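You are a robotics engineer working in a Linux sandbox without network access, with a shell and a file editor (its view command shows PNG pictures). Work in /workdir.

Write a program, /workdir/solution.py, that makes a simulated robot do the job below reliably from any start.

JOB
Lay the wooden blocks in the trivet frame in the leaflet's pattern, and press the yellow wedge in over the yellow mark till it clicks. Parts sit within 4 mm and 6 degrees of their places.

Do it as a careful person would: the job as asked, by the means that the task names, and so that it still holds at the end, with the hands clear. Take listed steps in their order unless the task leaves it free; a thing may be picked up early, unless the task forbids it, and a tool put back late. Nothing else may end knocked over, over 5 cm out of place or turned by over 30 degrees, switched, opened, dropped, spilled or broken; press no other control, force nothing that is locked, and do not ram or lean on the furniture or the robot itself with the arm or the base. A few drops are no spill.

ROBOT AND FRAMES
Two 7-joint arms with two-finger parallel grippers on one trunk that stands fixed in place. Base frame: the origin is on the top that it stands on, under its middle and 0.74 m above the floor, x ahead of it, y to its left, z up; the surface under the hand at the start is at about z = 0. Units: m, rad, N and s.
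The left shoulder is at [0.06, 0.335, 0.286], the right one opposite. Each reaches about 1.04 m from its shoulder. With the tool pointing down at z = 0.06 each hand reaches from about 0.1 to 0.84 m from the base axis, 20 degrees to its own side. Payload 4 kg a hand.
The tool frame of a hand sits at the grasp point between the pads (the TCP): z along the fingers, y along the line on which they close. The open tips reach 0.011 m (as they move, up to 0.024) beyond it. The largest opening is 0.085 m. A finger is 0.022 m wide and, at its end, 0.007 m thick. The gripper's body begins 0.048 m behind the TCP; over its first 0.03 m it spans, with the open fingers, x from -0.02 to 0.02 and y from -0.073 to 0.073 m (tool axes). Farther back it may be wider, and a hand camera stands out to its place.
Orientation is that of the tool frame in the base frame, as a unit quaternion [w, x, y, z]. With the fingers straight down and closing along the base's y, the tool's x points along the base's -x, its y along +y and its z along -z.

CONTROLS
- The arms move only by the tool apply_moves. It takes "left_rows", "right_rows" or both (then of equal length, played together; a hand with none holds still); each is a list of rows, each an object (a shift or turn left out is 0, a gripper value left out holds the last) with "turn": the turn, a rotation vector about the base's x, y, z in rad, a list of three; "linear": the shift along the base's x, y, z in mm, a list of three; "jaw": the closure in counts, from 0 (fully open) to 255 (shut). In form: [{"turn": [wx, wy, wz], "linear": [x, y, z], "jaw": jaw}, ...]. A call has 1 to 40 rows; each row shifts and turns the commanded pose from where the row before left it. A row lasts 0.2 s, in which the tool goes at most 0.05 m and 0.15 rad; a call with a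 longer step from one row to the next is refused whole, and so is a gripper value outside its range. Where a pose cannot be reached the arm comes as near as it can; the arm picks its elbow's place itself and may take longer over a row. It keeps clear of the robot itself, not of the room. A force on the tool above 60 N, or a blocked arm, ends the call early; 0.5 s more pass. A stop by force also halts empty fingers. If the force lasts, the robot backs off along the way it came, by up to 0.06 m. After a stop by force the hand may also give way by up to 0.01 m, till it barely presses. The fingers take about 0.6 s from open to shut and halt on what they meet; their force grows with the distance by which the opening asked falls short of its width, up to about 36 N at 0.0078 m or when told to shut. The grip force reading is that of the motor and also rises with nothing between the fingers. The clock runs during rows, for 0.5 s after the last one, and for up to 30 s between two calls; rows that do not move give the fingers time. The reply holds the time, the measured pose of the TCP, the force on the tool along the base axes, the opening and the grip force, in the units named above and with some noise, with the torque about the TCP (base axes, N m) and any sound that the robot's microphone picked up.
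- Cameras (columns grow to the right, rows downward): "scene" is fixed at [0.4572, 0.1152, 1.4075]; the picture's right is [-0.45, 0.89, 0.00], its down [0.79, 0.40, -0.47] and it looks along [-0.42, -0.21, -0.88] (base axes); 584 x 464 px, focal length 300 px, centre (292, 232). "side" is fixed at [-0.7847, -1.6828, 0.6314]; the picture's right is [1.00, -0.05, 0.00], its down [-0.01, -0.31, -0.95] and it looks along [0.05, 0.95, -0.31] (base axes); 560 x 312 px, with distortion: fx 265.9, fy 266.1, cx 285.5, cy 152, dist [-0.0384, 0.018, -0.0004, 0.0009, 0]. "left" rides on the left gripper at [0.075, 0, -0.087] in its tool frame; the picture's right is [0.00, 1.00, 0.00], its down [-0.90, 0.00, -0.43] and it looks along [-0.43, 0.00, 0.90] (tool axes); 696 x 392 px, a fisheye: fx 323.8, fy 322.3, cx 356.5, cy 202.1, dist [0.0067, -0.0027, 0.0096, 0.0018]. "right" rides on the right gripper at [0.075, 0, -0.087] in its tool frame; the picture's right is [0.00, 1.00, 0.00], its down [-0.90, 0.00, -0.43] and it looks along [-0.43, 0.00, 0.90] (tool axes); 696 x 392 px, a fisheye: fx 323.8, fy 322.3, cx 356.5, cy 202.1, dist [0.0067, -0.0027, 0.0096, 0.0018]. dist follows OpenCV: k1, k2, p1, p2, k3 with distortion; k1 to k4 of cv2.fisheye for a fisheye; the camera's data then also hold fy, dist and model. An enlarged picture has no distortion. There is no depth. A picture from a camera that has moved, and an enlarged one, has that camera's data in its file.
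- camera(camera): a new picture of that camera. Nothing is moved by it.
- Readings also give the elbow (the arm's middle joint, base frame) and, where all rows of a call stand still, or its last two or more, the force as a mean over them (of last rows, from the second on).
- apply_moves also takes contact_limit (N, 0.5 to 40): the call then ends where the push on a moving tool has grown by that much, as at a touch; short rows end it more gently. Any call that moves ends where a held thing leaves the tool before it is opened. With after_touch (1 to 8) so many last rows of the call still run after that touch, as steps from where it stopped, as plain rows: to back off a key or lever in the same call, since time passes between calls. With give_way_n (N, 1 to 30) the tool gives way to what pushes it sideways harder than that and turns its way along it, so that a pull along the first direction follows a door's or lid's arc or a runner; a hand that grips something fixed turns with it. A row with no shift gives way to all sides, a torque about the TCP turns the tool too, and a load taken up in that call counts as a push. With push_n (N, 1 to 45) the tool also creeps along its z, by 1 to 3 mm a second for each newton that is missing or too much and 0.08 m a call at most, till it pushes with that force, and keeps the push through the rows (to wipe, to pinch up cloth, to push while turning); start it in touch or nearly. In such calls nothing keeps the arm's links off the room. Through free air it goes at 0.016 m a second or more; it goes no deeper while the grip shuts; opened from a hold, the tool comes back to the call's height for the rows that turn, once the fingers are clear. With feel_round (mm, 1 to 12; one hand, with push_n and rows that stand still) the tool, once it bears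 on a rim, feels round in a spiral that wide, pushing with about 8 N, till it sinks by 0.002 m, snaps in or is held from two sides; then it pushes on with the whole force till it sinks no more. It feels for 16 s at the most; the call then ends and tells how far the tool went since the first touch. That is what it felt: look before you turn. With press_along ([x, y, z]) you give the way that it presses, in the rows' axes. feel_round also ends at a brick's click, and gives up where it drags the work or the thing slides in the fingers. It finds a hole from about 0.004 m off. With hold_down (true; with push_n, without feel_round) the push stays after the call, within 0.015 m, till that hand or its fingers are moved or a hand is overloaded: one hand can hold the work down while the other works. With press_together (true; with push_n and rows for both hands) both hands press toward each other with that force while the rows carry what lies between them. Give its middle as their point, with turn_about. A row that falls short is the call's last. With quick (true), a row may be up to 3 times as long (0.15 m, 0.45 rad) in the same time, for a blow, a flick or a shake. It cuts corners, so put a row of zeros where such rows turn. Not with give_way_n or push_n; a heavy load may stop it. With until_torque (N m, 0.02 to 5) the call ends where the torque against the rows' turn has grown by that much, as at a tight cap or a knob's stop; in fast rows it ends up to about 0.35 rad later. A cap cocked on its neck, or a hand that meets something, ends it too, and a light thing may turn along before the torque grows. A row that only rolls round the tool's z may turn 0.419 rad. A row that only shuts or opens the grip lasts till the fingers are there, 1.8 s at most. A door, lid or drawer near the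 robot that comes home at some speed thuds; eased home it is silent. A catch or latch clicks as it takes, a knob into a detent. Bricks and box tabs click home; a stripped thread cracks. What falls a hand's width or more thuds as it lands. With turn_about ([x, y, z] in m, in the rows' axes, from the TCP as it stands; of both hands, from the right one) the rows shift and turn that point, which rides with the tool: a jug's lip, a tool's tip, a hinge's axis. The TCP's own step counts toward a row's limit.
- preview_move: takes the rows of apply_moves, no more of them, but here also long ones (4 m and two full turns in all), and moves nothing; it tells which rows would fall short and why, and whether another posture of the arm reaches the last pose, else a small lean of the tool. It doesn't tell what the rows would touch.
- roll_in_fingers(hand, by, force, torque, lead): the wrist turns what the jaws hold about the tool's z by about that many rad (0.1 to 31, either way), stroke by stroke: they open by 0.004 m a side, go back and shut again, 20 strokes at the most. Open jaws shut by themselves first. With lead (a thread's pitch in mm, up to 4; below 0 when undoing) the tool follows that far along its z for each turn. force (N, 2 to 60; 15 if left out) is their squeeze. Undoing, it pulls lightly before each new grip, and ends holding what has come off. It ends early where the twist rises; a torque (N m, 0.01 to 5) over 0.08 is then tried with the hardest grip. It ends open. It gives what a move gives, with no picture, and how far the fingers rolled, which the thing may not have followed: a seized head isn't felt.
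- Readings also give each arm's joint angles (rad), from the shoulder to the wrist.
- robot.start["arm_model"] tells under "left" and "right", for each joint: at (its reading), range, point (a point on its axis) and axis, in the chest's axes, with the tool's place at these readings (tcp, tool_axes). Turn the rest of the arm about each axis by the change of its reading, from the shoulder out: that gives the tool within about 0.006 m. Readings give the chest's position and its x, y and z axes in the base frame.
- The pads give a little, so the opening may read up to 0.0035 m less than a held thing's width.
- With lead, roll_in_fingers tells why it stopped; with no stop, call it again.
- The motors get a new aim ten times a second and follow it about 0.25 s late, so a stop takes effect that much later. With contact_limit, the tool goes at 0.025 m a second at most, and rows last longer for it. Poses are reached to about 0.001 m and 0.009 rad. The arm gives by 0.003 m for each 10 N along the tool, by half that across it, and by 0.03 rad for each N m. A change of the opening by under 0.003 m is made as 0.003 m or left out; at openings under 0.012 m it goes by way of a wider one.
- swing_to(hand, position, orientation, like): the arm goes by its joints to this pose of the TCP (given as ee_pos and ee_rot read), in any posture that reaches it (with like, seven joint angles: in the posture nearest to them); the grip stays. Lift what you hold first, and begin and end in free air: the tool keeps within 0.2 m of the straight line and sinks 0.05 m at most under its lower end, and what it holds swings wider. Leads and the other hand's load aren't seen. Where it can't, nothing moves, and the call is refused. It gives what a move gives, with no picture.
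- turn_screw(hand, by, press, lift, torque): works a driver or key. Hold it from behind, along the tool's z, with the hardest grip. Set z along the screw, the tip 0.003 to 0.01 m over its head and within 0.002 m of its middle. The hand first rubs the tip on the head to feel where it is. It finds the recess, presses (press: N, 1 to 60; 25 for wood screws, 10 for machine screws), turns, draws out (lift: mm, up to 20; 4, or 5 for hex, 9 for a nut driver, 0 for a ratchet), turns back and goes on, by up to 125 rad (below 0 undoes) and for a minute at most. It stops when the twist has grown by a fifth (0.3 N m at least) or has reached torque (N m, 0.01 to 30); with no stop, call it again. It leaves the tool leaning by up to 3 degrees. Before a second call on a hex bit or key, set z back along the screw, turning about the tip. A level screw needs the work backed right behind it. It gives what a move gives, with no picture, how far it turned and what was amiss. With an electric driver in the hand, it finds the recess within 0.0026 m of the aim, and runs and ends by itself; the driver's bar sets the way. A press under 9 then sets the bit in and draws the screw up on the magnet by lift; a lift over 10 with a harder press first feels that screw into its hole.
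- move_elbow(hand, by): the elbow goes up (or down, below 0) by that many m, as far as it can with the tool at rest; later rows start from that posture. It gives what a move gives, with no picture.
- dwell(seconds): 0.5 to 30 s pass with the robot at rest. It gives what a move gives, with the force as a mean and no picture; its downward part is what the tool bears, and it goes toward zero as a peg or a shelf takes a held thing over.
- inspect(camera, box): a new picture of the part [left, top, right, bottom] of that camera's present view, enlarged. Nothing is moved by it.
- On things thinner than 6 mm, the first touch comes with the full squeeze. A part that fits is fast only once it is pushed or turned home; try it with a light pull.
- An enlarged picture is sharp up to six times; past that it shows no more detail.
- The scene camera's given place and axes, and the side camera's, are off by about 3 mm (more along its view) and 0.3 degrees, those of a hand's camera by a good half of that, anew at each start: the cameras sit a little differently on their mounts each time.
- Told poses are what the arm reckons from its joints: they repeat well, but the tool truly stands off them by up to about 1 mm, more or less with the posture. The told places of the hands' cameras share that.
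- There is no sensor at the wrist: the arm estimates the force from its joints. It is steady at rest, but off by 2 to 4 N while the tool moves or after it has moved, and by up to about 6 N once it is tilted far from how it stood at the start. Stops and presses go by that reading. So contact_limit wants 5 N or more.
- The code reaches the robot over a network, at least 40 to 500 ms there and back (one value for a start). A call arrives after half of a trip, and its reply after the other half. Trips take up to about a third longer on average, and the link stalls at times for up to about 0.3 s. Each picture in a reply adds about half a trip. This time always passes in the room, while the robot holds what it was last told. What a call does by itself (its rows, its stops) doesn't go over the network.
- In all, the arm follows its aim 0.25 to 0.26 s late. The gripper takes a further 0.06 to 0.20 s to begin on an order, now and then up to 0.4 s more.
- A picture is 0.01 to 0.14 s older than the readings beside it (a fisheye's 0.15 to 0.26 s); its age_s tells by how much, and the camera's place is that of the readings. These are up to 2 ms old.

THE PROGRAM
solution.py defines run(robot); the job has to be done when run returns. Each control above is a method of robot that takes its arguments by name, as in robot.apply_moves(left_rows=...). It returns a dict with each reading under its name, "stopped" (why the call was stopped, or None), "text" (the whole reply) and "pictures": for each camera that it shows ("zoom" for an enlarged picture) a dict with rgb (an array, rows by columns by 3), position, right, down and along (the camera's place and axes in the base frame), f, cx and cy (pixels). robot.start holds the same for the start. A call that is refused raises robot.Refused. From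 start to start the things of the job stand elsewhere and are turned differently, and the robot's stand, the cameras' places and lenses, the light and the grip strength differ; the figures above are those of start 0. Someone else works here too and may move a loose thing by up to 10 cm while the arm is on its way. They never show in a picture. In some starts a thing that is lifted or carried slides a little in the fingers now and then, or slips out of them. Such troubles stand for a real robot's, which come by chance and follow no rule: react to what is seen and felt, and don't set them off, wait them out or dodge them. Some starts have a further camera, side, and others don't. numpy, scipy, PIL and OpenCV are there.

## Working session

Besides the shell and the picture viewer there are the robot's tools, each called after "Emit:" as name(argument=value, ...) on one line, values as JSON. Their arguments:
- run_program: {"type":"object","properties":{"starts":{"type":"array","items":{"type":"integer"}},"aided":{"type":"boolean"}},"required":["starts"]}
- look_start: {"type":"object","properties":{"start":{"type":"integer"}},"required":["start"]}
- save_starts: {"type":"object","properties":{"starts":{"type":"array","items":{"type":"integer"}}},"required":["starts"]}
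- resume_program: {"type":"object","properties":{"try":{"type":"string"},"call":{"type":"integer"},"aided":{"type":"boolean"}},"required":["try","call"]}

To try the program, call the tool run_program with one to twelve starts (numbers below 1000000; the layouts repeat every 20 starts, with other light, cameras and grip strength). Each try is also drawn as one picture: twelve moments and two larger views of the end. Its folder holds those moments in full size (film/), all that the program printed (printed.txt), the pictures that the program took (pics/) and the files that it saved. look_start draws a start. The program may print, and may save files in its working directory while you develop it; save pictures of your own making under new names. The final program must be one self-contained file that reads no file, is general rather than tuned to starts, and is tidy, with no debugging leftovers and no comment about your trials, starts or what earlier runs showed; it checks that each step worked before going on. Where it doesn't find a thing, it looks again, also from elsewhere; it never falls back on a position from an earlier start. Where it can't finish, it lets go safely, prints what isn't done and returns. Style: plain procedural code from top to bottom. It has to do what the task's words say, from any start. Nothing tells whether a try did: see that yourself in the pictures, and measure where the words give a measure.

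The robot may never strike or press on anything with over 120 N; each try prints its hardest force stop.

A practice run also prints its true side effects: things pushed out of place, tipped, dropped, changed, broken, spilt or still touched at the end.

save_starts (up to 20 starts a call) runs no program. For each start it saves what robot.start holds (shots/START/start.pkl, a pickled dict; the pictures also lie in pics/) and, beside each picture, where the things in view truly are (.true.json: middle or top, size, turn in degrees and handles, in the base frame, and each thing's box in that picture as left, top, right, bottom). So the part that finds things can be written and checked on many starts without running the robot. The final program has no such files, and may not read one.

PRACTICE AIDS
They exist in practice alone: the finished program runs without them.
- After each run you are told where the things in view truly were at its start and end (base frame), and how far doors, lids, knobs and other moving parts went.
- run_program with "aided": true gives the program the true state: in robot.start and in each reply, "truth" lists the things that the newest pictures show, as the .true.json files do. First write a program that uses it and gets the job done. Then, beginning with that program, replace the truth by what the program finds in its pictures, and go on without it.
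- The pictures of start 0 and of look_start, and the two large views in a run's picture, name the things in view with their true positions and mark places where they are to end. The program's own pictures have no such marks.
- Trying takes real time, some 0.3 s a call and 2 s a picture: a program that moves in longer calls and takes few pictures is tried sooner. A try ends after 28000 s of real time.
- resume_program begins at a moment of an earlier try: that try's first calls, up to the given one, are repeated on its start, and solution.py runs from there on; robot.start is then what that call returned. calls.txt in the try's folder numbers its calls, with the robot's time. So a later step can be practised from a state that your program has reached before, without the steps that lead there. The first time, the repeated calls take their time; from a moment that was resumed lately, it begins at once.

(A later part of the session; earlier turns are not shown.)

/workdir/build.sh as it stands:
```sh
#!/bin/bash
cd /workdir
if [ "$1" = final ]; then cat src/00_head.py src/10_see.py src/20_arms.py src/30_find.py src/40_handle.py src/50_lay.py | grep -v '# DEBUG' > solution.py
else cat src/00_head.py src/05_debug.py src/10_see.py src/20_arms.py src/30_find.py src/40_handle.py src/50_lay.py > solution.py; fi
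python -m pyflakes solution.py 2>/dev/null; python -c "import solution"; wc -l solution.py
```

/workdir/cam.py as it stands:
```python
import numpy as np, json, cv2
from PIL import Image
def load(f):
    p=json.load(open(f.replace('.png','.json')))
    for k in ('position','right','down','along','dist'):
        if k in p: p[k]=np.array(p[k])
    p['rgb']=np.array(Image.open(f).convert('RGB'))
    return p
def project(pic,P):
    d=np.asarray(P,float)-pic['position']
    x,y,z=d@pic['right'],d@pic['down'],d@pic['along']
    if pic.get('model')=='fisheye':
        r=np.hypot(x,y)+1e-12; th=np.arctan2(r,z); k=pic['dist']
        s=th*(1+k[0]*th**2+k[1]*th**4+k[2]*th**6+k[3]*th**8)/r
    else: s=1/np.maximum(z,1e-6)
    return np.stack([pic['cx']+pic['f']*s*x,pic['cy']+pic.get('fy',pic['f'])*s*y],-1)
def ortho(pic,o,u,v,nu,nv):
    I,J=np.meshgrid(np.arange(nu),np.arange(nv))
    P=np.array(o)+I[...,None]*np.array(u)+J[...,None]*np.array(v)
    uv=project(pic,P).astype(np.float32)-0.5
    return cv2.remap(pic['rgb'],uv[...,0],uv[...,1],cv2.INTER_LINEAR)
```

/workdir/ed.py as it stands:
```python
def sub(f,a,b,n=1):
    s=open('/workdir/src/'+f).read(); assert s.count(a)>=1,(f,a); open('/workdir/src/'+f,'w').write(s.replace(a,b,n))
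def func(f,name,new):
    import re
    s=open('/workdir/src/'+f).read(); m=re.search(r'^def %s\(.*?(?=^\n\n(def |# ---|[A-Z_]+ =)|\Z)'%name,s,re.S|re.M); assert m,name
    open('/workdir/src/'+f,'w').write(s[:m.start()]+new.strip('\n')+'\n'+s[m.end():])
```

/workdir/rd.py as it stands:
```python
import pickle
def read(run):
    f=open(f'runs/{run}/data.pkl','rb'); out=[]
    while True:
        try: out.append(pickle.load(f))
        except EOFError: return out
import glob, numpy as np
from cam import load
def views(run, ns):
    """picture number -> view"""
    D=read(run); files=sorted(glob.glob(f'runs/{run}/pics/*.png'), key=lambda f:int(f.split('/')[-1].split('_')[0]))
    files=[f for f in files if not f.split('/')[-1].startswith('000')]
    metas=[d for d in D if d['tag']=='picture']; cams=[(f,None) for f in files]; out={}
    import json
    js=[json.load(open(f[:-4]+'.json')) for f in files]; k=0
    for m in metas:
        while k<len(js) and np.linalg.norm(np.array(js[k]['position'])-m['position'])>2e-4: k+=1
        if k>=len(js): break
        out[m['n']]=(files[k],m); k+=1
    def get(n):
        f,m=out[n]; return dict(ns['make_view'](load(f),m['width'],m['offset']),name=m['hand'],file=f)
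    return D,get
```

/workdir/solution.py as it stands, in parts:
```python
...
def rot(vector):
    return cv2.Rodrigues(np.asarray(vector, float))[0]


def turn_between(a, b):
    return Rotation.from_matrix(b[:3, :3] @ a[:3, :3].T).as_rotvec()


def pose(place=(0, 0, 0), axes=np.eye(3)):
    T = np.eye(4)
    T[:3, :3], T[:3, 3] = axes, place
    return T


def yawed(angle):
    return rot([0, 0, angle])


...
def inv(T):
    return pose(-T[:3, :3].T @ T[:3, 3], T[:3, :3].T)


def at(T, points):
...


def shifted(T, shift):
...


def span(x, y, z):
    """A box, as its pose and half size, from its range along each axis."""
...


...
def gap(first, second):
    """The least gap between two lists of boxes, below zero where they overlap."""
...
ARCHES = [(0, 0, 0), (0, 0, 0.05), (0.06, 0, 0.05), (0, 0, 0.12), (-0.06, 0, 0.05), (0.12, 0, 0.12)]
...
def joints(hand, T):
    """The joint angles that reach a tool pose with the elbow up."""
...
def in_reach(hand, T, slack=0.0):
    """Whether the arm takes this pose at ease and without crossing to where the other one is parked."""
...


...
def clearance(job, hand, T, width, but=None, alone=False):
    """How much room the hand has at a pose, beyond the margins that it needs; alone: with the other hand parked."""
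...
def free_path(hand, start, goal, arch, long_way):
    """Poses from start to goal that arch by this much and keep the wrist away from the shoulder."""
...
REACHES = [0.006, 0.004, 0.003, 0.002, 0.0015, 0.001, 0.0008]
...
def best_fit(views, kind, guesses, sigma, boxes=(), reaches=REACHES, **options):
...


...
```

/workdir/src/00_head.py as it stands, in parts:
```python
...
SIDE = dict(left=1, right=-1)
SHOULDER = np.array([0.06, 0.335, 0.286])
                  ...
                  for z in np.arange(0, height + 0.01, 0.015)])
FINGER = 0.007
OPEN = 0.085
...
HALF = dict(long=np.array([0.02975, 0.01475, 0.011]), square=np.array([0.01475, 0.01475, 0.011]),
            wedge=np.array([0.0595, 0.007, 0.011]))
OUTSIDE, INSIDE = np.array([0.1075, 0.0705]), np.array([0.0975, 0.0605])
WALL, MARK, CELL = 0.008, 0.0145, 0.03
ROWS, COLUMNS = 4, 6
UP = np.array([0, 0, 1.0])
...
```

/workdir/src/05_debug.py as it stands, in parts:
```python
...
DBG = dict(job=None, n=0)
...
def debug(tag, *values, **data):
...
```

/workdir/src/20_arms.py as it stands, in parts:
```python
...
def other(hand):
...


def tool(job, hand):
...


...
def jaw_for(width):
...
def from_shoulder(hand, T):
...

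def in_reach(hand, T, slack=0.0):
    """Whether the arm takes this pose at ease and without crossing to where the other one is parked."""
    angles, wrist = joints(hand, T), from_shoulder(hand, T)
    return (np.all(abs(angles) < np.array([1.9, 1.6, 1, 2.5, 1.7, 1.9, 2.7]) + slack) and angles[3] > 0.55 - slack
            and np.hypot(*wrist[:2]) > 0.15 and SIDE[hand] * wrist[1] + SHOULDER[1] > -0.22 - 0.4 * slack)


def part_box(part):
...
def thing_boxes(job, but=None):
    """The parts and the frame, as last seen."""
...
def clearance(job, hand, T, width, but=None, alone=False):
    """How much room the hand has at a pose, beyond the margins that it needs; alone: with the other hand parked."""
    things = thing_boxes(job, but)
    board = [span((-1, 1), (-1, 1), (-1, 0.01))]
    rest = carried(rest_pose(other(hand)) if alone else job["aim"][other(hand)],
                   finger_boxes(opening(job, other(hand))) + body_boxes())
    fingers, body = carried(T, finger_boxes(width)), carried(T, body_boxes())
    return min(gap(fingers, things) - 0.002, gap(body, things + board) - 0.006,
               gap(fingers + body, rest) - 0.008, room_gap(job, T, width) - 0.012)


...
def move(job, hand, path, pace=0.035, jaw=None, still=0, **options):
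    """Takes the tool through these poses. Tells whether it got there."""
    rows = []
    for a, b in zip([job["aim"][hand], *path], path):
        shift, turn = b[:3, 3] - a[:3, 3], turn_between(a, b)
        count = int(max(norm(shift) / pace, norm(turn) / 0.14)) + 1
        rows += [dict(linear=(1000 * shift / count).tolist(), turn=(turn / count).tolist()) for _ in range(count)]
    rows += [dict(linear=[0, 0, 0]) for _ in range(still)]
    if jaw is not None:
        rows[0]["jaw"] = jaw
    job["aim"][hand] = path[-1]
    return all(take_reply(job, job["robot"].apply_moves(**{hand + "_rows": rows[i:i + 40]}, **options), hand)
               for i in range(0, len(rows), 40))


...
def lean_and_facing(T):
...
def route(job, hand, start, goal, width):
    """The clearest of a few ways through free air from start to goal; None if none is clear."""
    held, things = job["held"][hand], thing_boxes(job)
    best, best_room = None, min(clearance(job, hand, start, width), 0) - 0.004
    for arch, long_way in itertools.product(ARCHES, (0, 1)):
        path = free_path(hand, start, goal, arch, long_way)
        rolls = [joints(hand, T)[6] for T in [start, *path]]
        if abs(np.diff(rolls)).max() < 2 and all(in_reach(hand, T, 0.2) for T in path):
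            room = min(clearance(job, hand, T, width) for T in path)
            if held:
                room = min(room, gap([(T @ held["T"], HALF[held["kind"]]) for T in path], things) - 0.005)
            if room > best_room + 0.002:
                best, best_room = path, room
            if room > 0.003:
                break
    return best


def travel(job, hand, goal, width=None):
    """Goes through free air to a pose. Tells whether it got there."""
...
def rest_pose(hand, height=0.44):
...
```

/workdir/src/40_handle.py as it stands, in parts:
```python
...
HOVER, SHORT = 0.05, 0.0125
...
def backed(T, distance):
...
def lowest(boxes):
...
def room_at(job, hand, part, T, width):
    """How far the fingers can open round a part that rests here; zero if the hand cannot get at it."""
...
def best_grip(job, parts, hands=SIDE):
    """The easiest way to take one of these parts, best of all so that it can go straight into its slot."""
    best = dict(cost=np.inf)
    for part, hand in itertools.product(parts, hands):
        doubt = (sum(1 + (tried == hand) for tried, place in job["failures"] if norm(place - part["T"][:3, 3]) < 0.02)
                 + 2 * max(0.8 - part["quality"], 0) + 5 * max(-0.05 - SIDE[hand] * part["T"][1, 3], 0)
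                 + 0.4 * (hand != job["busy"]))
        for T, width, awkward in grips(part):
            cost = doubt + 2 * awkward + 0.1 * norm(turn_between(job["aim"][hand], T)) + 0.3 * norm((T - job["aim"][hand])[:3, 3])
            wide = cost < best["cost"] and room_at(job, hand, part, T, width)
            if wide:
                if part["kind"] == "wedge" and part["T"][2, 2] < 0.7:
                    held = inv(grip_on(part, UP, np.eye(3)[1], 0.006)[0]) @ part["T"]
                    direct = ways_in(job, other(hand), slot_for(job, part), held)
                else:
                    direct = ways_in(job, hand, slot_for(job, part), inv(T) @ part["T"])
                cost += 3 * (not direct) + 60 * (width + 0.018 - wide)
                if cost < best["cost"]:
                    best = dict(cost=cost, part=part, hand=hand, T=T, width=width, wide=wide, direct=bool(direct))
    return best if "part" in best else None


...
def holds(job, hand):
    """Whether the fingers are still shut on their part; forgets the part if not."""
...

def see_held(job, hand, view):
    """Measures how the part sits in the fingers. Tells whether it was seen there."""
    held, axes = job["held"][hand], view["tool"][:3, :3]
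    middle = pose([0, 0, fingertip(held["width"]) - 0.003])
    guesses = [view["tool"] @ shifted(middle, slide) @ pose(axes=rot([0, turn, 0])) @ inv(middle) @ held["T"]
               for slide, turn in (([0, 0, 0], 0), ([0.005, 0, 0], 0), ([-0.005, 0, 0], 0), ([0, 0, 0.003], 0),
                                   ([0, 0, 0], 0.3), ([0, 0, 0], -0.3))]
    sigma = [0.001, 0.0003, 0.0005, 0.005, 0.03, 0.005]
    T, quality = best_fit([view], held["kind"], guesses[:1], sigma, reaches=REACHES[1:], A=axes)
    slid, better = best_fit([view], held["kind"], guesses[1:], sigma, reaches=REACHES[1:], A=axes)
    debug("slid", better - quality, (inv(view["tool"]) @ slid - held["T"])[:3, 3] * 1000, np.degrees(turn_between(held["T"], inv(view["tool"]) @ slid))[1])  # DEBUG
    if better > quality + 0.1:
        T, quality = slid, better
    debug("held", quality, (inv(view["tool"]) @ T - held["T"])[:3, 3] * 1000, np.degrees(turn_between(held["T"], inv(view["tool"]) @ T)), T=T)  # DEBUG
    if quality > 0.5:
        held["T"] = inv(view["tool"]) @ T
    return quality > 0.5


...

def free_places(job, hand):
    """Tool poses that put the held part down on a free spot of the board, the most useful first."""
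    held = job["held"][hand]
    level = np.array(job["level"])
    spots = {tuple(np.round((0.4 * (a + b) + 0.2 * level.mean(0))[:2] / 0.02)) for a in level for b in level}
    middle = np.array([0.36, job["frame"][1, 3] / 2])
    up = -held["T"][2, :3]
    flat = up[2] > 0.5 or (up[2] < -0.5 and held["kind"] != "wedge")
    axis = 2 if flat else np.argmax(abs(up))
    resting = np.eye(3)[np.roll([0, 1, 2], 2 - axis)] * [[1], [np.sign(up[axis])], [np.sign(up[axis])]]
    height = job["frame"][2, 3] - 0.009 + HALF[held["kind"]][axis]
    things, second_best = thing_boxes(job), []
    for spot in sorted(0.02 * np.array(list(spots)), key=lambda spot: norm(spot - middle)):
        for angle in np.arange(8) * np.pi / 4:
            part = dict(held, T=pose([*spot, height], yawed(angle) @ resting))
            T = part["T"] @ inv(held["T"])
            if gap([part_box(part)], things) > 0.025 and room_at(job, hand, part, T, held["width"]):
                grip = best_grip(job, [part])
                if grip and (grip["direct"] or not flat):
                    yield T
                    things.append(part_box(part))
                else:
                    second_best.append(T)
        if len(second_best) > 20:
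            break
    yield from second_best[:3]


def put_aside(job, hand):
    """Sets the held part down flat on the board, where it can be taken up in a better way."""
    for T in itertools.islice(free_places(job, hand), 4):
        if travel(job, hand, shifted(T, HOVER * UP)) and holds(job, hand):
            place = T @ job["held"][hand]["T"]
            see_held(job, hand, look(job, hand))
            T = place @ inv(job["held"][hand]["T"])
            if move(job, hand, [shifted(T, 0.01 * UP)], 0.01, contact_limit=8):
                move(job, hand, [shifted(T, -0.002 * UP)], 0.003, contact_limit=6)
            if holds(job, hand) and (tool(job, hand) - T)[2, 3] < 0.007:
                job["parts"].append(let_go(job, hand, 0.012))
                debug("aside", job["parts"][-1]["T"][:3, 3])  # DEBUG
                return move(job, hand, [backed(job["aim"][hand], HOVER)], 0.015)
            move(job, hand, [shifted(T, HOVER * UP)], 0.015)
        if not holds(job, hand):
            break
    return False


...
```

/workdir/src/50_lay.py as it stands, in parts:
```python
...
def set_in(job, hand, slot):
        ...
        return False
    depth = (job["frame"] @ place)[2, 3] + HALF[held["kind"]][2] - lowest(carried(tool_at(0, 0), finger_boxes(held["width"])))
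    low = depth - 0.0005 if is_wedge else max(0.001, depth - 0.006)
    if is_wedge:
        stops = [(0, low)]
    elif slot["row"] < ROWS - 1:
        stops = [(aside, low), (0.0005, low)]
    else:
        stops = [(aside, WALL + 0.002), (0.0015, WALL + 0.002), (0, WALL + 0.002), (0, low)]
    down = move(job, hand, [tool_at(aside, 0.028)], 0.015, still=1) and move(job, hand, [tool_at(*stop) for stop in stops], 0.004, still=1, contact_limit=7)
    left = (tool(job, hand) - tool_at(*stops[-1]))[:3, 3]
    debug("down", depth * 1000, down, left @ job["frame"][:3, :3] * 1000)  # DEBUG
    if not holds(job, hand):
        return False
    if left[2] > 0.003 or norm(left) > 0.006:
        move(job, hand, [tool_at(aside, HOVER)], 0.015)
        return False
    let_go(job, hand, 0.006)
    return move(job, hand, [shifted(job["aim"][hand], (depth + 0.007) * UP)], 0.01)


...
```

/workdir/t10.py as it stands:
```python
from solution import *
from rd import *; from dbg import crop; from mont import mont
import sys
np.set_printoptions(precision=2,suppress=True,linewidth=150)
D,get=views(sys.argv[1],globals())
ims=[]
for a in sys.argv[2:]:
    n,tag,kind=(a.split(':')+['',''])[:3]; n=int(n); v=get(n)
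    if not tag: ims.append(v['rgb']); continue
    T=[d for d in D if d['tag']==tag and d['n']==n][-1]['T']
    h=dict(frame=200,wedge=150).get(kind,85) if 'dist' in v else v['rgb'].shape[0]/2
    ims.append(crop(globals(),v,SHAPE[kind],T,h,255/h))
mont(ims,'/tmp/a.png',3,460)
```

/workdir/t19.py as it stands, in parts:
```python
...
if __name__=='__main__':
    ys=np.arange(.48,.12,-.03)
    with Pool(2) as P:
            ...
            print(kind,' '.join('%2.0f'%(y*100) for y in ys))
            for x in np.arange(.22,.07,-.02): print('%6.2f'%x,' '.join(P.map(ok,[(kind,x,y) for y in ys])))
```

```bash
cd /workdir && awk '($1>=400 && $1<=420) || ($1>=645 && $1<=700)|| ($1>=730 && $1<=795) || ($1>=870 && $1<=915) || ($1>=985 && $1<=1010)' runs/017_start39/log.txt | grep -v -E "state|noroute left .*0.460|colour" | cut -c1-130; awk '$1>=500 && $1<=520' runs/017_start26/log.txt | cut -c1-130; grep -h slid runs/017*/log.txt | awk '$4>0.06' | cut -c1-80
```

```text
402 p52 down 10.4 True [-0.9 -1.7 -0.0]
408 p52 push True [-0.5 -1.4 0.3] 0
411 p53 frame 0.785 [-0.117 0.075 -0.240] [-0.023 -0.021 -0.072]
411 p53 slot 0.684 [0.148 0.360 0.428] [0.000 0.500] 0
411 p53 plan right square cherry 0.369 True [0.000 0.000 -1.000]
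417 p55 examine square cherry right [0.311 0.108 0.019] [0.000 -0.000 1.000] 0.434 [-0.0 1.3 -2.6]
417 p55 FAILED step
647 p85 aside [0.401 0.040 0.019]
648 p85 plan right long cherry 3.04 False [-0.003 0.002 -1.000]
653 p87 examine long cherry right [0.401 0.043 0.021] [0.000 -0.000 1.000] 0.819 [0.5 3.2 1.3]
661 p87 grip 0.06 [0.375 0.007 -0.934]
666 p88 slid 0.0895 [1.6 -0.1 3.7] -1.19
666 p88 held 0.528 [2.8 0.1 0.6] [0.0 1.7 -0.0]
666 p88 frame 0.867 [-1.0 1.9 -1.0] [0.030 -0.144 -0.288]
669 p88 reply right stopped in row 6 (right hand): the force on the tool changed by as much as was asked; the  []
669 p88 down 10.3 False [-0.6 -6.2 9.7]
670 p88 FAILED step
673 p89 slid 0.241 [0.453 0.001 -0.528] 22.9
673 p89 held 0.627 [0.453 0.001 -0.528] [-0.0 22.9 0.0]
676 p89 reply right stopped in row 3 (right hand): the force on the tool changed by as much as was asked; the  []
680 p90 slid 0.0406 [-1.6 -0.0 2.5] -2.39
680 p90 held 0.684 [-0.246 0.031 0.060] [0.045 0.580 -0.014]
684 p90 reply right stopped in row 4 (right hand): the force on the tool changed by as much as was asked; the  []
689 p91 slid 0.0297 [-1.5 0.0 2.5] -2.31
689 p91 held 0.678 [-0.044 0.012 0.076] [-0.021 0.582 0.061]
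692 p91 reply right stopped in row 2 (right hand): the force on the tool changed by as much as was asked; the  []
697 p92 slid 0.0322 [-1.4 0.0 2.5] -3.06
697 p92 held 0.672 [-0.061 0.098 0.056] [-0.011 -0.390 0.046]
700 p92 reply right stopped in row 3 (right hand): the force on the tool changed by as much as was asked; the  []
732 p99 survey 7 3 [0.285 -0.079 0.016]
732 p99 plan right long cherry 0.37 True [0.031 0.032 -0.999]
750 p101 examine long cherry right [0.267 0.092 0.020] [-0.000 -0.000 1.000] 0.801 [-0.7 1.8 -1.7]
756 p101 grip 0.0597 [0.029 -0.296 0.225]
761 p102 slid -1.26e-05 [-1.2 -0.2 0.1] -1.34
761 p102 held 0.843 [-0.915 -0.188 -0.219] [0.0 -1.4 -0.0]
761 p102 frame 0.831 [0.0 -2.1 -0.1] [0.020 -0.036 -0.257]
765 p102 down 9.67 True [0.017 -0.057 0.052]
772 p102 push True [0.142 -0.141 0.457] 0
774 p103 frame 0.84 [-0.156 -0.182 -0.446] [0.007 -0.051 0.086]
774 p103 slot 0.7 [0.810 0.403 -0.631] [-0.500 -1.000] 0
774 p103 plan right long walnut 4.74 False [-0.401 -0.335 -0.853]
782 p105 examine long walnut right [0.168 -0.320 0.014] [-0.122 -0.123 0.985] 0.832 [-1.1 -2.0 -3.4]
789 p105 grip 0.0597 [-0.6 1.2 0.4]
791 p105 FAILED step
795 p105 reply right stopped in row 15 (right hand): the force on the tool changed by as much as was asked; the []
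886 p117 examine long walnut left [0.420 0.038 0.021] [-0.000 -0.000 1.000] 0.879 [-0.6 -2.2 0.5]
892 p117 grip 0.0597 [0.3 -0.6 -1.1]
898 p118 slid -0.0103 [0.1 0.0 2.2] -0.125
898 p118 held 0.825 [1.1 -0.2 0.7] [-0.004 0.331 0.080]
898 p118 frame 0.811 [1.1 -3.5 0.3] [0.021 0.037 -0.074]
901 p118 reply left stopped in row 7 (left hand): the force on the tool changed by as much as was asked; the c []
901 p118 down 10.1 False [0.3 -5.6 5.7]
902 p118 FAILED step
907 p119 slid 0.00506 [-0.543 0.113 0.771] -1.28
907 p119 held 0.964 [-0.345 0.108 0.518] [0.0 -1.2 0.0]
911 p119 reply left stopped in row 5 (left hand): the force on the tool changed by as much as was asked; the c []
913 p119 aside [0.400 0.040 0.020]
989 p132 examine wedge yellow left [0.420 -0.081 0.022] [-0.000 0.000 1.000] 0.862 [2.0 -3.6 -15.2]
996 p132 grip 0.0133 [-0.707 -0.366 0.226]
1002 p133 slid 0.0715 [-1.3 0.1 2.9] -1.48
1002 p133 held 0.787 [-0.871 0.203 0.559] [0.063 0.326 -0.240]
1002 p133 frame 0.85 [-0.7 1.1 0.2] [0.007 0.074 0.169]
1005 p133 down 5.5 True [0.3 -0.3 3.5]
1006 p133 FAILED step
1010 p134 slid 0.0048 [-0.7 -0.1 2.6] -1.97
1010 p134 held 0.863 [-0.444 -0.158 0.358] [0.031 -0.180 0.309]
502 p62 down 9.44 True [0.9 -1.9 -1.2]
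508 p62 push True [1.8 -0.1 -1.1] 0
511 p63 frame 0.916 [0.200 0.184 -0.190] [-0.036 -0.077 -0.011]
511 p63 slot 0.576 [0.287 0.168 -0.788] [1.5 -1.5] 1
511 p63 state 9 511.20
511 p63 plan left long maple 0.172 True [0.000 0.000 -1.000]
518 p65 examine long maple left [0.431 0.224 0.021] [0.000 0.000 1.000] 0.44 [-0.2 -0.0 -1.3]
518 p65 FAILED step
80 p13 slid 0.0786 [0.3 -0.2 2.7] -0.877
325 p45 slid 0.304 [0.5 -0.2 3.1] 3.25
395 p53 slid 0.29 [-0.4 0.0 3.2] 1.2
767 p90 slid 0.0816 [-2.2 -0.1 2.6] 0.337
1896 p245 slid 0.114 [-0.1 -0.0 3.1] -1.48
402 p56 slid 0.176 [-2.1 0.1 2.7] -1.66
504 p56 slid 0.121 [-0.9 0.3 3.0] -0.356
546 p60 slid 0.0833 [-1.5 0.1 2.7] -0.0234
656 p72 slid 0.0867 [-1.8 0.1 2.6] 0.755
353 p46 slid 0.146 [-1.7 0.0 2.7] 0.194
628 p81 slid 0.0629 [-2.2 0.0 2.5] -0.511
445 p52 slid 0.189 [-1.5 0.0 2.9] 0.194
664 p75 slid 0.0755 [-1.8 0.3 2.6] 1.63
224 p26 slid 0.18 [-1.8 0.0 2.8] -0.854
294 p34 slid 0.181 [-2.3 0.2 2.1] 0.269
653 p76 slid 0.255 [-2.3 -0.1 2.9] 0.377
825 p94 slid 0.154 [-1.5 -0.1 3.0] -0.291
924 p102 slid 0.0604 [-0.3 -0.1 3.1] 1.49
524 p60 slid 0.0659 [-0.444 0.045 0.986] -1.23
642 p73 slid 0.0942 [-0.1 0.1 2.9] -0.169
667 p76 slid 0.102 [0.2 -0.4 2.7] -0.0767
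867 p94 slid 0.0662 [-2.2 0.0 2.4] -0.591
532 p65 slid 0.0766 [0.2 0.2 2.6] -0.0755
278 p34 slid 0.0626 [-2.1 0.1 2.5] -0.527
395 p46 slid 0.0728 [-1.3 0.1 2.5] -0.069
442 p51 slid 0.0866 [-0.5 -0.1 2.8] -0.704
641 p70 slid 0.0991 [-1.4 -0.0 2.7] 0.153
962 p99 slid 0.104 [-1.6 -0.0 2.9] -1.44
235 p26 slid 0.0808 [-0.6 -0.0 2.9] -0.392
414 p43 slid 0.156 [-0.4 -0.1 2.9] 0.0278
743 p77 slid 0.145 [1.2 -0.1 3.2] 0.252
319 p44 slid 0.0934 [-1.1 -0.0 2.6] -1.39
666 p88 slid 0.0895 [1.6 -0.1 3.7] -1.19
673 p89 slid 0.241 [0.453 0.001 -0.528] 22.9
968 p129 slid 0.0705 [-1.8 -0.0 2.3] -1.31
1002 p133 slid 0.0715 [-1.3 0.1 2.9] -1.48
```

```bash
cd /workdir && python t10.py 017_start39 87:examine:long 88:held:long 88 89:held:long 90:held:long 92
```

```text
(no output)
```

View /tmp/a.png

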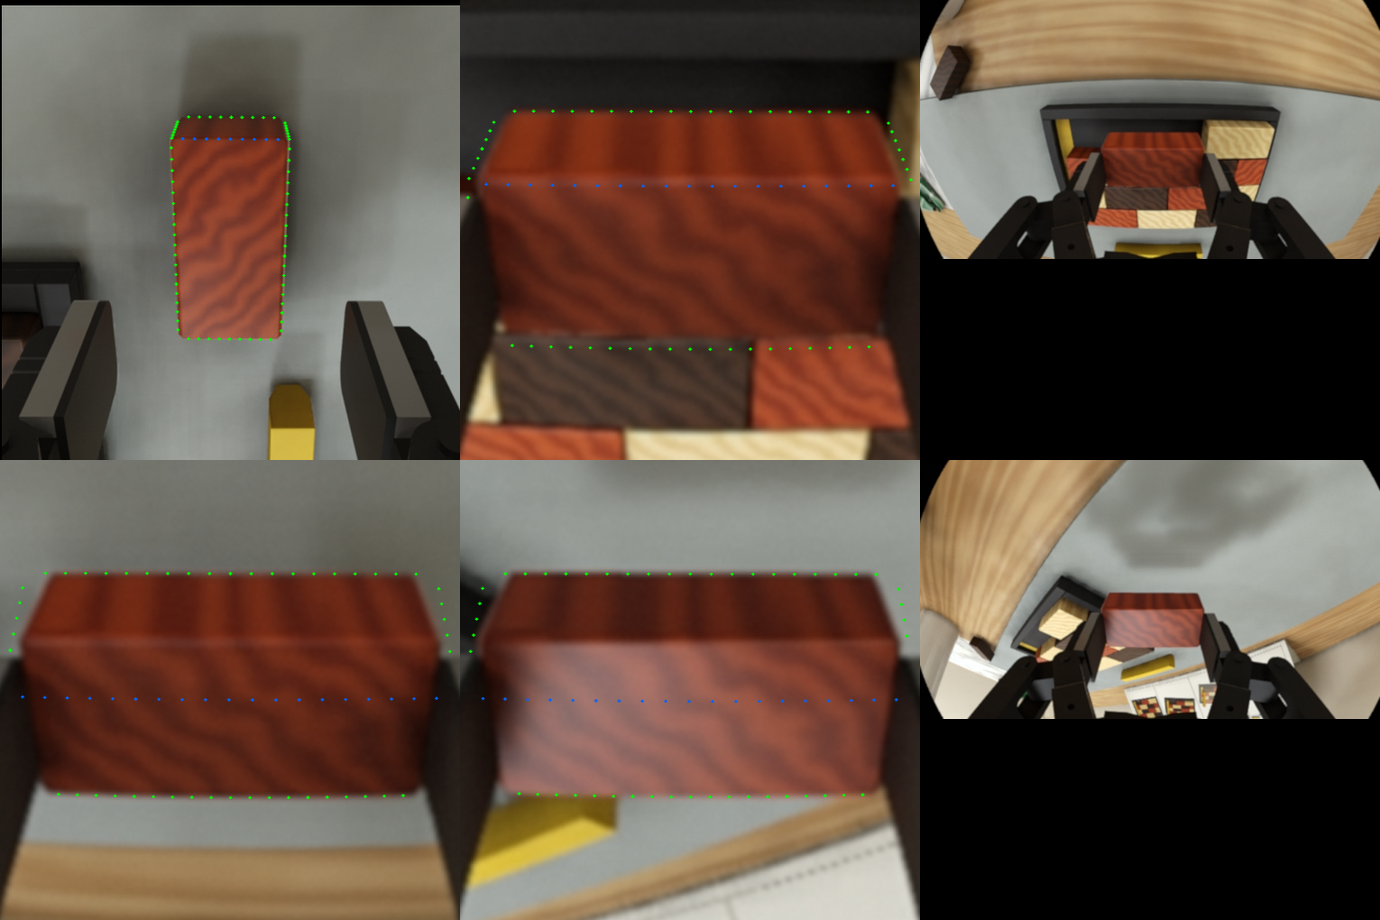

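```bash
cd /workdir && python - <<'EOF'
from ed import *
func('40_handle.py','see_held','''
def see_held(job, hand, view):
    """Measures how the part sits in the fingers, where it may have slid. Tells whether it was seen there."""
    held, axes = job["held"][hand], view["tool"][:3, :3]
    guess, sigma = view["tool"] @ held["T"], [0.001, 0.0003, 0.0005, 0.005, 0.03, 0.005]
    slides = [-z * UP + x * axes[:, 0] for x, z in ((0, 0.003), (0, 0.0055), (0, 0.008), (0.005, 0), (-0.005, 0))]
    turns = [pose(axes=rot([0, angle, 0])) for angle in (0.2, -0.2)] * (held["kind"] == "wedge")
    others = [shifted(guess, slide) for slide in slides] + [view["tool"] @ turn @ held["T"] for turn in turns]
    T, quality = best_fit([view], held["kind"], [guess], sigma, reaches=REACHES[1:], A=axes)
    slid, better = best_fit([view], held["kind"], others, sigma, reaches=REACHES[1:], A=axes)
    debug("slid", better - quality, (inv(view["tool"]) @ slid - held["T"])[:3, 3] * 1000, np.degrees(turn_between(held["T"], inv(view["tool"]) @ slid))[1])  # DEBUG
    if better > quality + 0.08:
        T, quality = slid, better
    debug("held", quality, (inv(view["tool"]) @ T - held["T"])[:3, 3] * 1000, np.degrees(turn_between(held["T"], inv(view["tool"]) @ T)), T=T)  # DEBUG
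    if quality > 0.5:
        held["T"] = inv(view["tool"]) @ T
    return quality > 0.5
''')
func('40_handle.py','free_places','''
def eased(part, held):
    """A resting part tipped on to an edge, as far as is needed to keep the hand that holds it off the board."""
    lean = lean_and_facing(part["T"] @ inv(held["T"]))[0]
    T = pose(part["T"][:3, 3], rot(-lean * max(1 - 0.6 / (norm(lean) + 1e-9), 0)) @ part["T"][:3, :3])
    return dict(part, T=shifted(T, (lowest([part_box(part)]) - lowest([(T, HALF[part["kind"]])])) * UP))


def free_places(job, hand):
    """Poses in which the held part can be let go on a free spot of the board, the most useful first."""
    held = job["held"][hand]
    level = np.array(job["level"])
    spots = {tuple(np.round((0.4 * (a + b) + 0.2 * level.mean(0))[:2] / 0.02)) for a in level for b in level}
    middle = np.array([0.36, job["frame"][1, 3] / 2])
    up = -held["T"][2, :3]
    flat = up[2] > 0.5 or (up[2] < -0.5 and held["kind"] != "wedge")
    axis = 2 if flat else np.argmax(abs(up))
    resting = np.eye(3)[np.roll([0, 1, 2], 2 - axis)] * [[1], [np.sign(up[axis])], [np.sign(up[axis])]]
    height = BOARD + HALF[held["kind"]][axis]
    things, second_best = thing_boxes(job), []
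    for spot in sorted(0.02 * np.array(list(spots)), key=lambda spot: norm(spot - middle)):
        for angle in np.arange(8) * np.pi / 4:
            part = dict(held, T=pose([*spot, height], yawed(angle) @ resting))
            put = eased(part, held)
            if gap([part_box(part)], things) > 0.025 and room_at(job, hand, put, put["T"] @ inv(held["T"]), held["width"]):
                grip = best_grip(job, [part])
                if grip and (grip["direct"] or not flat):
                    yield put["T"]
                    things.append(part_box(part))
                else:
                    second_best.append(put["T"])
        if len(second_best) > 20:
            break
    yield from second_best[:3]
''')
sub('40_handle.py','''    for T in itertools.islice(free_places(job, hand), 4):
        if travel(job, hand, shifted(T, HOVER * UP)) and holds(job, hand):
            place = T @ job["held"][hand]["T"]
''','''    for place in itertools.islice(free_places(job, hand), 4):
        if travel(job, hand, shifted(place, HOVER * UP) @ inv(job["held"][hand]["T"])) and holds(job, hand):
''')
sub('40_handle.py','(tool(job, hand) - T)[2, 3] < 0.007','(tool(job, hand) - T)[2, 3] < 0.009')
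sub('00_head.py','WALL, MARK, CELL = 0.008, 0.0145, 0.03','BOARD, WALL, MARK, CELL = 0.01, 0.008, 0.0145, 0.03')
sub('20_arms.py','(-1, 0.01))]','(-1, BOARD))]')
sub('50_lay.py','stops = [(aside, WALL + 0.002), (0.0015, WALL + 0.002), (0, WALL + 0.002), (0, low)]','stops = [(aside, WALL + 0.005), (0.0015, WALL + 0.005), (0.0005, WALL + 0.004), (0.0005, low)]')
sub('50_lay.py','if left[2] > 0.003 or norm(left) > 0.006:','if left[2] > (0.005 if is_wedge else 0.003) or norm(left) > 0.007:')
sub('20_arms.py','''    job["aim"][hand] = path[-1]
''','''    debug_drop(job, hand, rows, path, pace)  # DEBUG
    job["aim"][hand] = path[-1]
''')
open('src/05_debug.py','a').write('''DROP = 0.0
def debug_drop(job, hand, rows, path, pace):
    held = job["held"][hand]
    rng = DBG.setdefault("rng", np.random.default_rng(int(abs(job["robot"].start["left_ee_pos"][0]) * 1e6) + int(job["lens"]["left"]["rgb"].sum()) % 1000))
    if not held or pace not in (0.045, 0.015) or len(rows) < 3 or job["held"][other(hand)]: return
    over = abs(at(inv(job["frame"]), path[-1][:3, 3])[:2]) < OUTSIDE
    if over.all() and rng.random() < DROP * (2 if held["kind"] == "wedge" else 1):
        k = max(0, len(rows) - int(rng.integers(4, 10)))
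        rows[k]["jaw"] = jaw_for(held["width"] + 0.006)
        rows += [dict(linear=[0, 0, 0]) for _ in range(3)] + [dict(jaw=255)]
        debug("FORCED drop", held["kind"], held["wood"], pace, k, len(rows))
''')
EOF
./build.sh; cat > t23.py <<'EOF'
from solution import *
from rd import *
import zlib,pickle,time
np.set_printoptions(precision=2,suppress=True,linewidth=150)
for run,clock,end in (('017_start21',900,.62),('017_start39',774,.564),('017_start57',400,.668),('017_start23',477,.72),('017_start23',300,.72)):
    D=read(run); job=pickle.loads(zlib.decompress(min((d for d in D if d['tag']=='state'),key=lambda d:abs(d['clock']-clock))['state']))
    job['wall']=[span((-1, 1), (end - 0.015, 2), (0, 1)), span((-1, 0.15), (end - 0.09, 2), (0.1, 1))]; job['failures']=[]
    for p in job['parts']:
        if p['T'][0,3]<.2:
            t=time.time(); g=best_grip(job,[p]); print(run,p['kind'],p['T'][:3,3],g and (g['hand'],round(g['cost'],2),g['T'][:3,2]),'%.1f s'%(time.time()-t),end=' ')
            if g:
                j=dict(job,held={g['hand']:dict(p,T=inv(g['T'])@p['T'],width=g['width']),other(g['hand']):None},parts=[q for q in job['parts'] if q is not p],aim={g['hand']:shifted(g['T'],HOVER*UP),other(g['hand']):rest_pose(other(g['hand']))})
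                P=next(free_places(j,g['hand']),None); print(P is not None and (P[:3,3],P[2,:3],route(j,g['hand'],j['aim'][g['hand']],shifted(P,HOVER*UP)@inv(j['held'][g['hand']]['T']),g['width']) is not None, route(dict(j,held=dict(left=None,right=None)),g['hand'],rest_pose(g['hand']),backed(g['T'],HOVER),.085) is not None),'%.1f s'%(time.time()-t))
            else: print()
D,get=views('017_start39',globals())
job=dict(held=dict(right=None))
for n in (88,89):
    v=get(n); E=[d for d in D if d['tag']=='examine' and d['n']==87][0]['T']
    H=inv(get(88)['tool'])@[d for d in D if d['tag']=='held' and d['n']==88][0]['T']; H[:3,3]-=[.0028,0,.0006]; H0=H.copy()
    job['held']['right']=dict(kind='long',T=H,width=.0595); print(see_held(job,'right',v),(job['held']['right']['T']-H0)[:3,3]*1000)
EOF
python t23.py
```

```text
1504 solution.py
017_start21 long [ 0.19 -0.27  0.02] ('right', np.float64(4.73), array([-0.01, -0.61, -0.79])) 0.2 s (array([ 0.42, -0.1 ,  0.02]), array([ 0. , -0.1,  1. ]), True, True) 0.4 s
017_start39 long [ 0.17 -0.32  0.02] ('right', np.float64(4.64), array([-0.37, -0.31, -0.88])) 0.2 s (array([0.4 , 0.04, 0.02]), array([0., 0., 1.]), True, True) 0.4 s
017_start57 square [0.13 0.39 0.02] ('left', np.float64(4.38), array([-0.43, -0.41, -0.81])) 0.1 s (array([0.4 , 0.  , 0.02]), array([0., 0., 1.]), False, True) 0.4 s
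017_start57 long [ 0.16 -0.32  0.02] ('right', np.float64(4.7), array([-0.46,  0.13, -0.88])) 0.3 s (array([0.4 , 0.  , 0.02]), array([0., 0., 1.]), True, True) 0.6 s
017_start23 square [0.14 0.4  0.01] ('left', np.float64(4.67), array([-0.29, -0.38, -0.88])) 0.1 s (array([0.4 , 0.1 , 0.02]), array([0., 0., 1.]), True, True) 0.3 s
017_start23 long [0.17 0.24 0.02] ('left', np.float64(5.22), array([-0.37,  0.17, -0.91])) 0.2 s (array([0.4 , 0.12, 0.02]), array([ 0.  , -0.25,  0.97]), True, True) 0.4 s
017_start23 square [0.14 0.4  0.01] ('left', np.float64(5.06), array([-0.29, -0.38, -0.88])) 0.1 s (array([ 0.42, -0.04,  0.02]), array([0., 0., 1.]), True, True) 0.3 s
017_start23 long [0.17 0.24 0.02] ('right', np.float64(5.26), array([ 0.47,  0.15, -0.87])) 0.1 s (array([ 0.28, -0.08,  0.02]), array([0., 0., 1.]), True, True) 0.4 s
True [0.47 0.02 6.02]
True [-1.06 -0.07  8.35]
```

```bash
cd /workdir && cat > t24.py <<'EOF'
from solution import *
from rd import *
import zlib,pickle,time
np.set_printoptions(precision=2,suppress=True,linewidth=150)
run,clock,end='017_start57',400,.668
D=read(run); job=pickle.loads(zlib.decompress(min((d for d in D if d['tag']=='state'),key=lambda d:abs(d['clock']-clock))['state']))
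job['wall']=[span((-1, 1), (end - 0.015, 2), (0, 1)), span((-1, 0.15), (end - 0.09, 2), (0.1, 1))]; job['failures']=[]
p=[p for p in job['parts'] if p['T'][0,3]<.14][0]; g=best_grip(job,[p]); h='left'
j=dict(job,held={h:dict(p,T=inv(g['T'])@p['T'],width=g['width']),'right':None},parts=[q for q in job['parts'] if q is not p],aim={h:shifted(g['T'],HOVER*UP),'right':rest_pose('right')})
for P in itertools.islice(free_places(j,h),3):
    G=shifted(P,HOVER*UP)@inv(j['held'][h]['T']); print(joints(h,j['aim'][h]),joints(h,G))
    for arch,lw in itertools.product(ARCHES[:3],(0,1)):
        path=free_path(h,j['aim'][h],G,arch,lw); J=np.array([joints(h,T) for T in path])
        print('  ',arch,lw,abs(np.diff(J[:,6])).max().round(1),abs(J).max(0),all(in_reach(h,T,.2) for T in path),'%.3f'%min(clearance(j,h,T,.03) for T in path))
EOF
python t24.py
```

```text
[-0.74  0.55  0.    2.38 -0.01  0.85 -2.56] [ 0.59  0.93  0.    1.21 -0.27  1.43  2.65]
   (0, 0, 0) 0 6.2 [0.62 0.93 0.   2.39 0.37 1.43 3.12] False 0.005
   (0, 0, 0) 1 6.1 [0.7  0.93 0.   2.39 0.37 1.43 3.13] False 0.003
   (0, 0, 0.05) 0 6.2 [0.62 0.93 0.   2.38 0.34 1.43 3.13] False 0.006
   (0, 0, 0.05) 1 6.1 [0.7  0.93 0.   2.38 0.34 1.43 3.12] False 0.003
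   (0.06, 0, 0.05) 0 6.2 [0.59 0.93 0.   2.35 0.31 1.43 3.11] False 0.019
   (0.06, 0, 0.05) 1 6.1 [0.69 0.93 0.   2.37 0.31 1.43 3.1 ] False 0.012
[-0.74  0.55  0.    2.38 -0.01  0.85 -2.56] [ 0.32  0.54  0.    2.13 -1.05  0.55  2.19]
   (0, 0, 0) 0 6.2 [0.67 0.54 0.   2.39 1.05 0.83 3.12] False 0.007
   (0, 0, 0) 1 0.1 [0.71 0.54 0.   2.39 1.05 0.84 2.43] True 0.017
   (0, 0, 0.05) 0 6.2 [0.67 0.54 0.   2.38 1.05 0.99 3.14] False 0.007
   (0, 0, 0.05) 1 0.1 [0.71 0.54 0.   2.38 1.05 0.99 2.43] True 0.017
   (0.06, 0, 0.05) 0 6.2 [0.63 0.54 0.   2.34 1.05 1.05 3.09] False 0.018
   (0.06, 0, 0.05) 1 0.2 [0.7  0.54 0.   2.36 1.05 1.05 2.44] True 0.023
[-0.74  0.55  0.    2.38 -0.01  0.85 -2.56] [ 0.69  1.05  0.    0.95 -0.31  1.54  2.52]
   (0, 0, 0) 0 6.2 [0.69 1.05 0.   2.4  0.43 1.54 3.13] False 0.005
   (0, 0, 0) 1 6.1 [0.69 1.05 0.   2.4  0.43 1.54 3.12] False 0.001
   (0, 0, 0.05) 0 6.2 [0.69 1.05 0.   2.39 0.39 1.54 3.13] False 0.005
   (0, 0, 0.05) 1 6.1 [0.69 1.05 0.   2.39 0.39 1.54 3.11] False 0.001
   (0.06, 0, 0.05) 0 6.2 [0.69 1.05 0.   2.36 0.35 1.54 3.11] False 0.016
   (0.06, 0, 0.05) 1 6.1 [0.69 1.05 0.   2.37 0.35 1.54 3.12] False 0.010
```

```bash
cd /workdir && python - <<'EOF'
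from ed import *
sub('20_arms.py','itertools.product(ARCHES, (0, 1))','itertools.product(ARCHES, (0, 1, -1))')
func('20_arms.py','in_reach','''
def in_reach(hand, T, slack=0.0):
    """Whether the arm takes this pose at ease, clear of the mast and of where the other one is parked."""
    angles, wrist = joints(hand, T), from_shoulder(hand, T)
    return (np.all(angles < JOINTS_MOST + slack) and np.all(angles > JOINTS_LEAST - slack)
            and np.hypot(*wrist[:2]) > 0.15 and SIDE[hand] * wrist[1] + SHOULDER[1] > -0.22 - 0.4 * slack)
''')
sub('00_head.py','FINGER = 0.007','JOINTS_LEAST = np.array([-1.9, -1.6, -1, 0.55, -1.7, -1.9, -2.7])\nJOINTS_MOST = np.array([1.42, 1.6, 1, 2.5, 1.7, 1.9, 2.7])\nFINGER = 0.007')
sub('05_debug.py','DROP = 0.0','DROP = 0.16')
EOF
./build.sh; sed -i 's/ys=np.arange(.48,.12,-.03)/ys=np.arange(.39,-.01,-.03)/; s/np.arange(.22,.07,-.02)/np.arange(.16,.07,-.02)/' t19.py; python t19.py; python t23.py | cut -c1-170
```

```text
1506 solution.py
square 39 36 33 30 27 24 21 18 15 12  9  6  3 -0
  0.16  .  .  .  .  .  .  .  .  .  .  .  .  .  .
  0.14  .  .  .  .  .  .  .  .  .  .  .  .  .  .
  0.12  2 ## ## ##  .  .  .  .  .  .  .  .  .  .
  0.10  8 ## ## ##  .  .  .  .  .  .  .  .  .  .
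  0.08 ## ## ## ## ##  .  .  .  .  .  .  .  .  .
long 39 36 33 30 27 24 21 18 15 12  9  6  3 -0
  0.16  .  .  .  .  .  .  .  .  .  .  .  .  .  .
  0.14  .  .  .  .  .  .  .  .  .  .  .  .  .  .
  0.12  3 ## ## ##  .  .  .  .  .  .  .  .  .  .
  0.10  9 ## ## ##  .  .  .  .  .  .  .  .  .  .
  0.08 ## ## ## ## ##  .  .  .  .  .  .  .  .  .
017_start21 long [ 0.19 -0.27  0.02] ('right', np.float64(4.73), array([-0.01, -0.61, -0.79])) 0.1 s (array([ 0.42, -0.1 ,  0.02]), array([ 0. , -0.1,  1. ]), True, True)
017_start39 long [ 0.17 -0.32  0.02] ('right', np.float64(4.64), array([-0.37, -0.31, -0.88])) 0.2 s (array([0.4 , 0.04, 0.02]), array([0., 0., 1.]), True, True) 0.5 s
017_start57 square [0.13 0.39 0.02] ('left', np.float64(4.38), array([-0.43, -0.41, -0.81])) 0.1 s (array([0.4 , 0.  , 0.02]), array([0., 0., 1.]), True, True) 0.4 s
017_start57 long [ 0.16 -0.32  0.02] ('right', np.float64(4.7), array([-0.46,  0.13, -0.88])) 0.2 s (array([0.4 , 0.  , 0.02]), array([0., 0., 1.]), True, True) 0.4 s
017_start23 square [0.14 0.4  0.01] ('left', np.float64(4.67), array([-0.29, -0.38, -0.88])) 0.1 s (array([0.4 , 0.1 , 0.02]), array([0., 0., 1.]), True, True) 0.3 s
017_start23 long [0.17 0.24 0.02] ('left', np.float64(5.22), array([-0.37,  0.17, -0.91])) 0.1 s (array([0.4 , 0.12, 0.02]), array([ 0.  , -0.25,  0.97]), True, True) 0.4
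017_start23 square [0.14 0.4  0.01] ('left', np.float64(5.06), array([-0.29, -0.38, -0.88])) 0.1 s (array([ 0.42, -0.04,  0.02]), array([0., 0., 1.]), True, True) 0.4 s
017_start23 long [0.17 0.24 0.02] ('left', np.float64(5.66), array([-0.39,  0.14, -0.91])) 0.1 s (array([ 0.32, -0.1 ,  0.02]), array([ 0.  , -0.25,  0.97]), True, True) 
True [0.47 0.02 6.02]
True [-1.06 -0.07  8.35]
```

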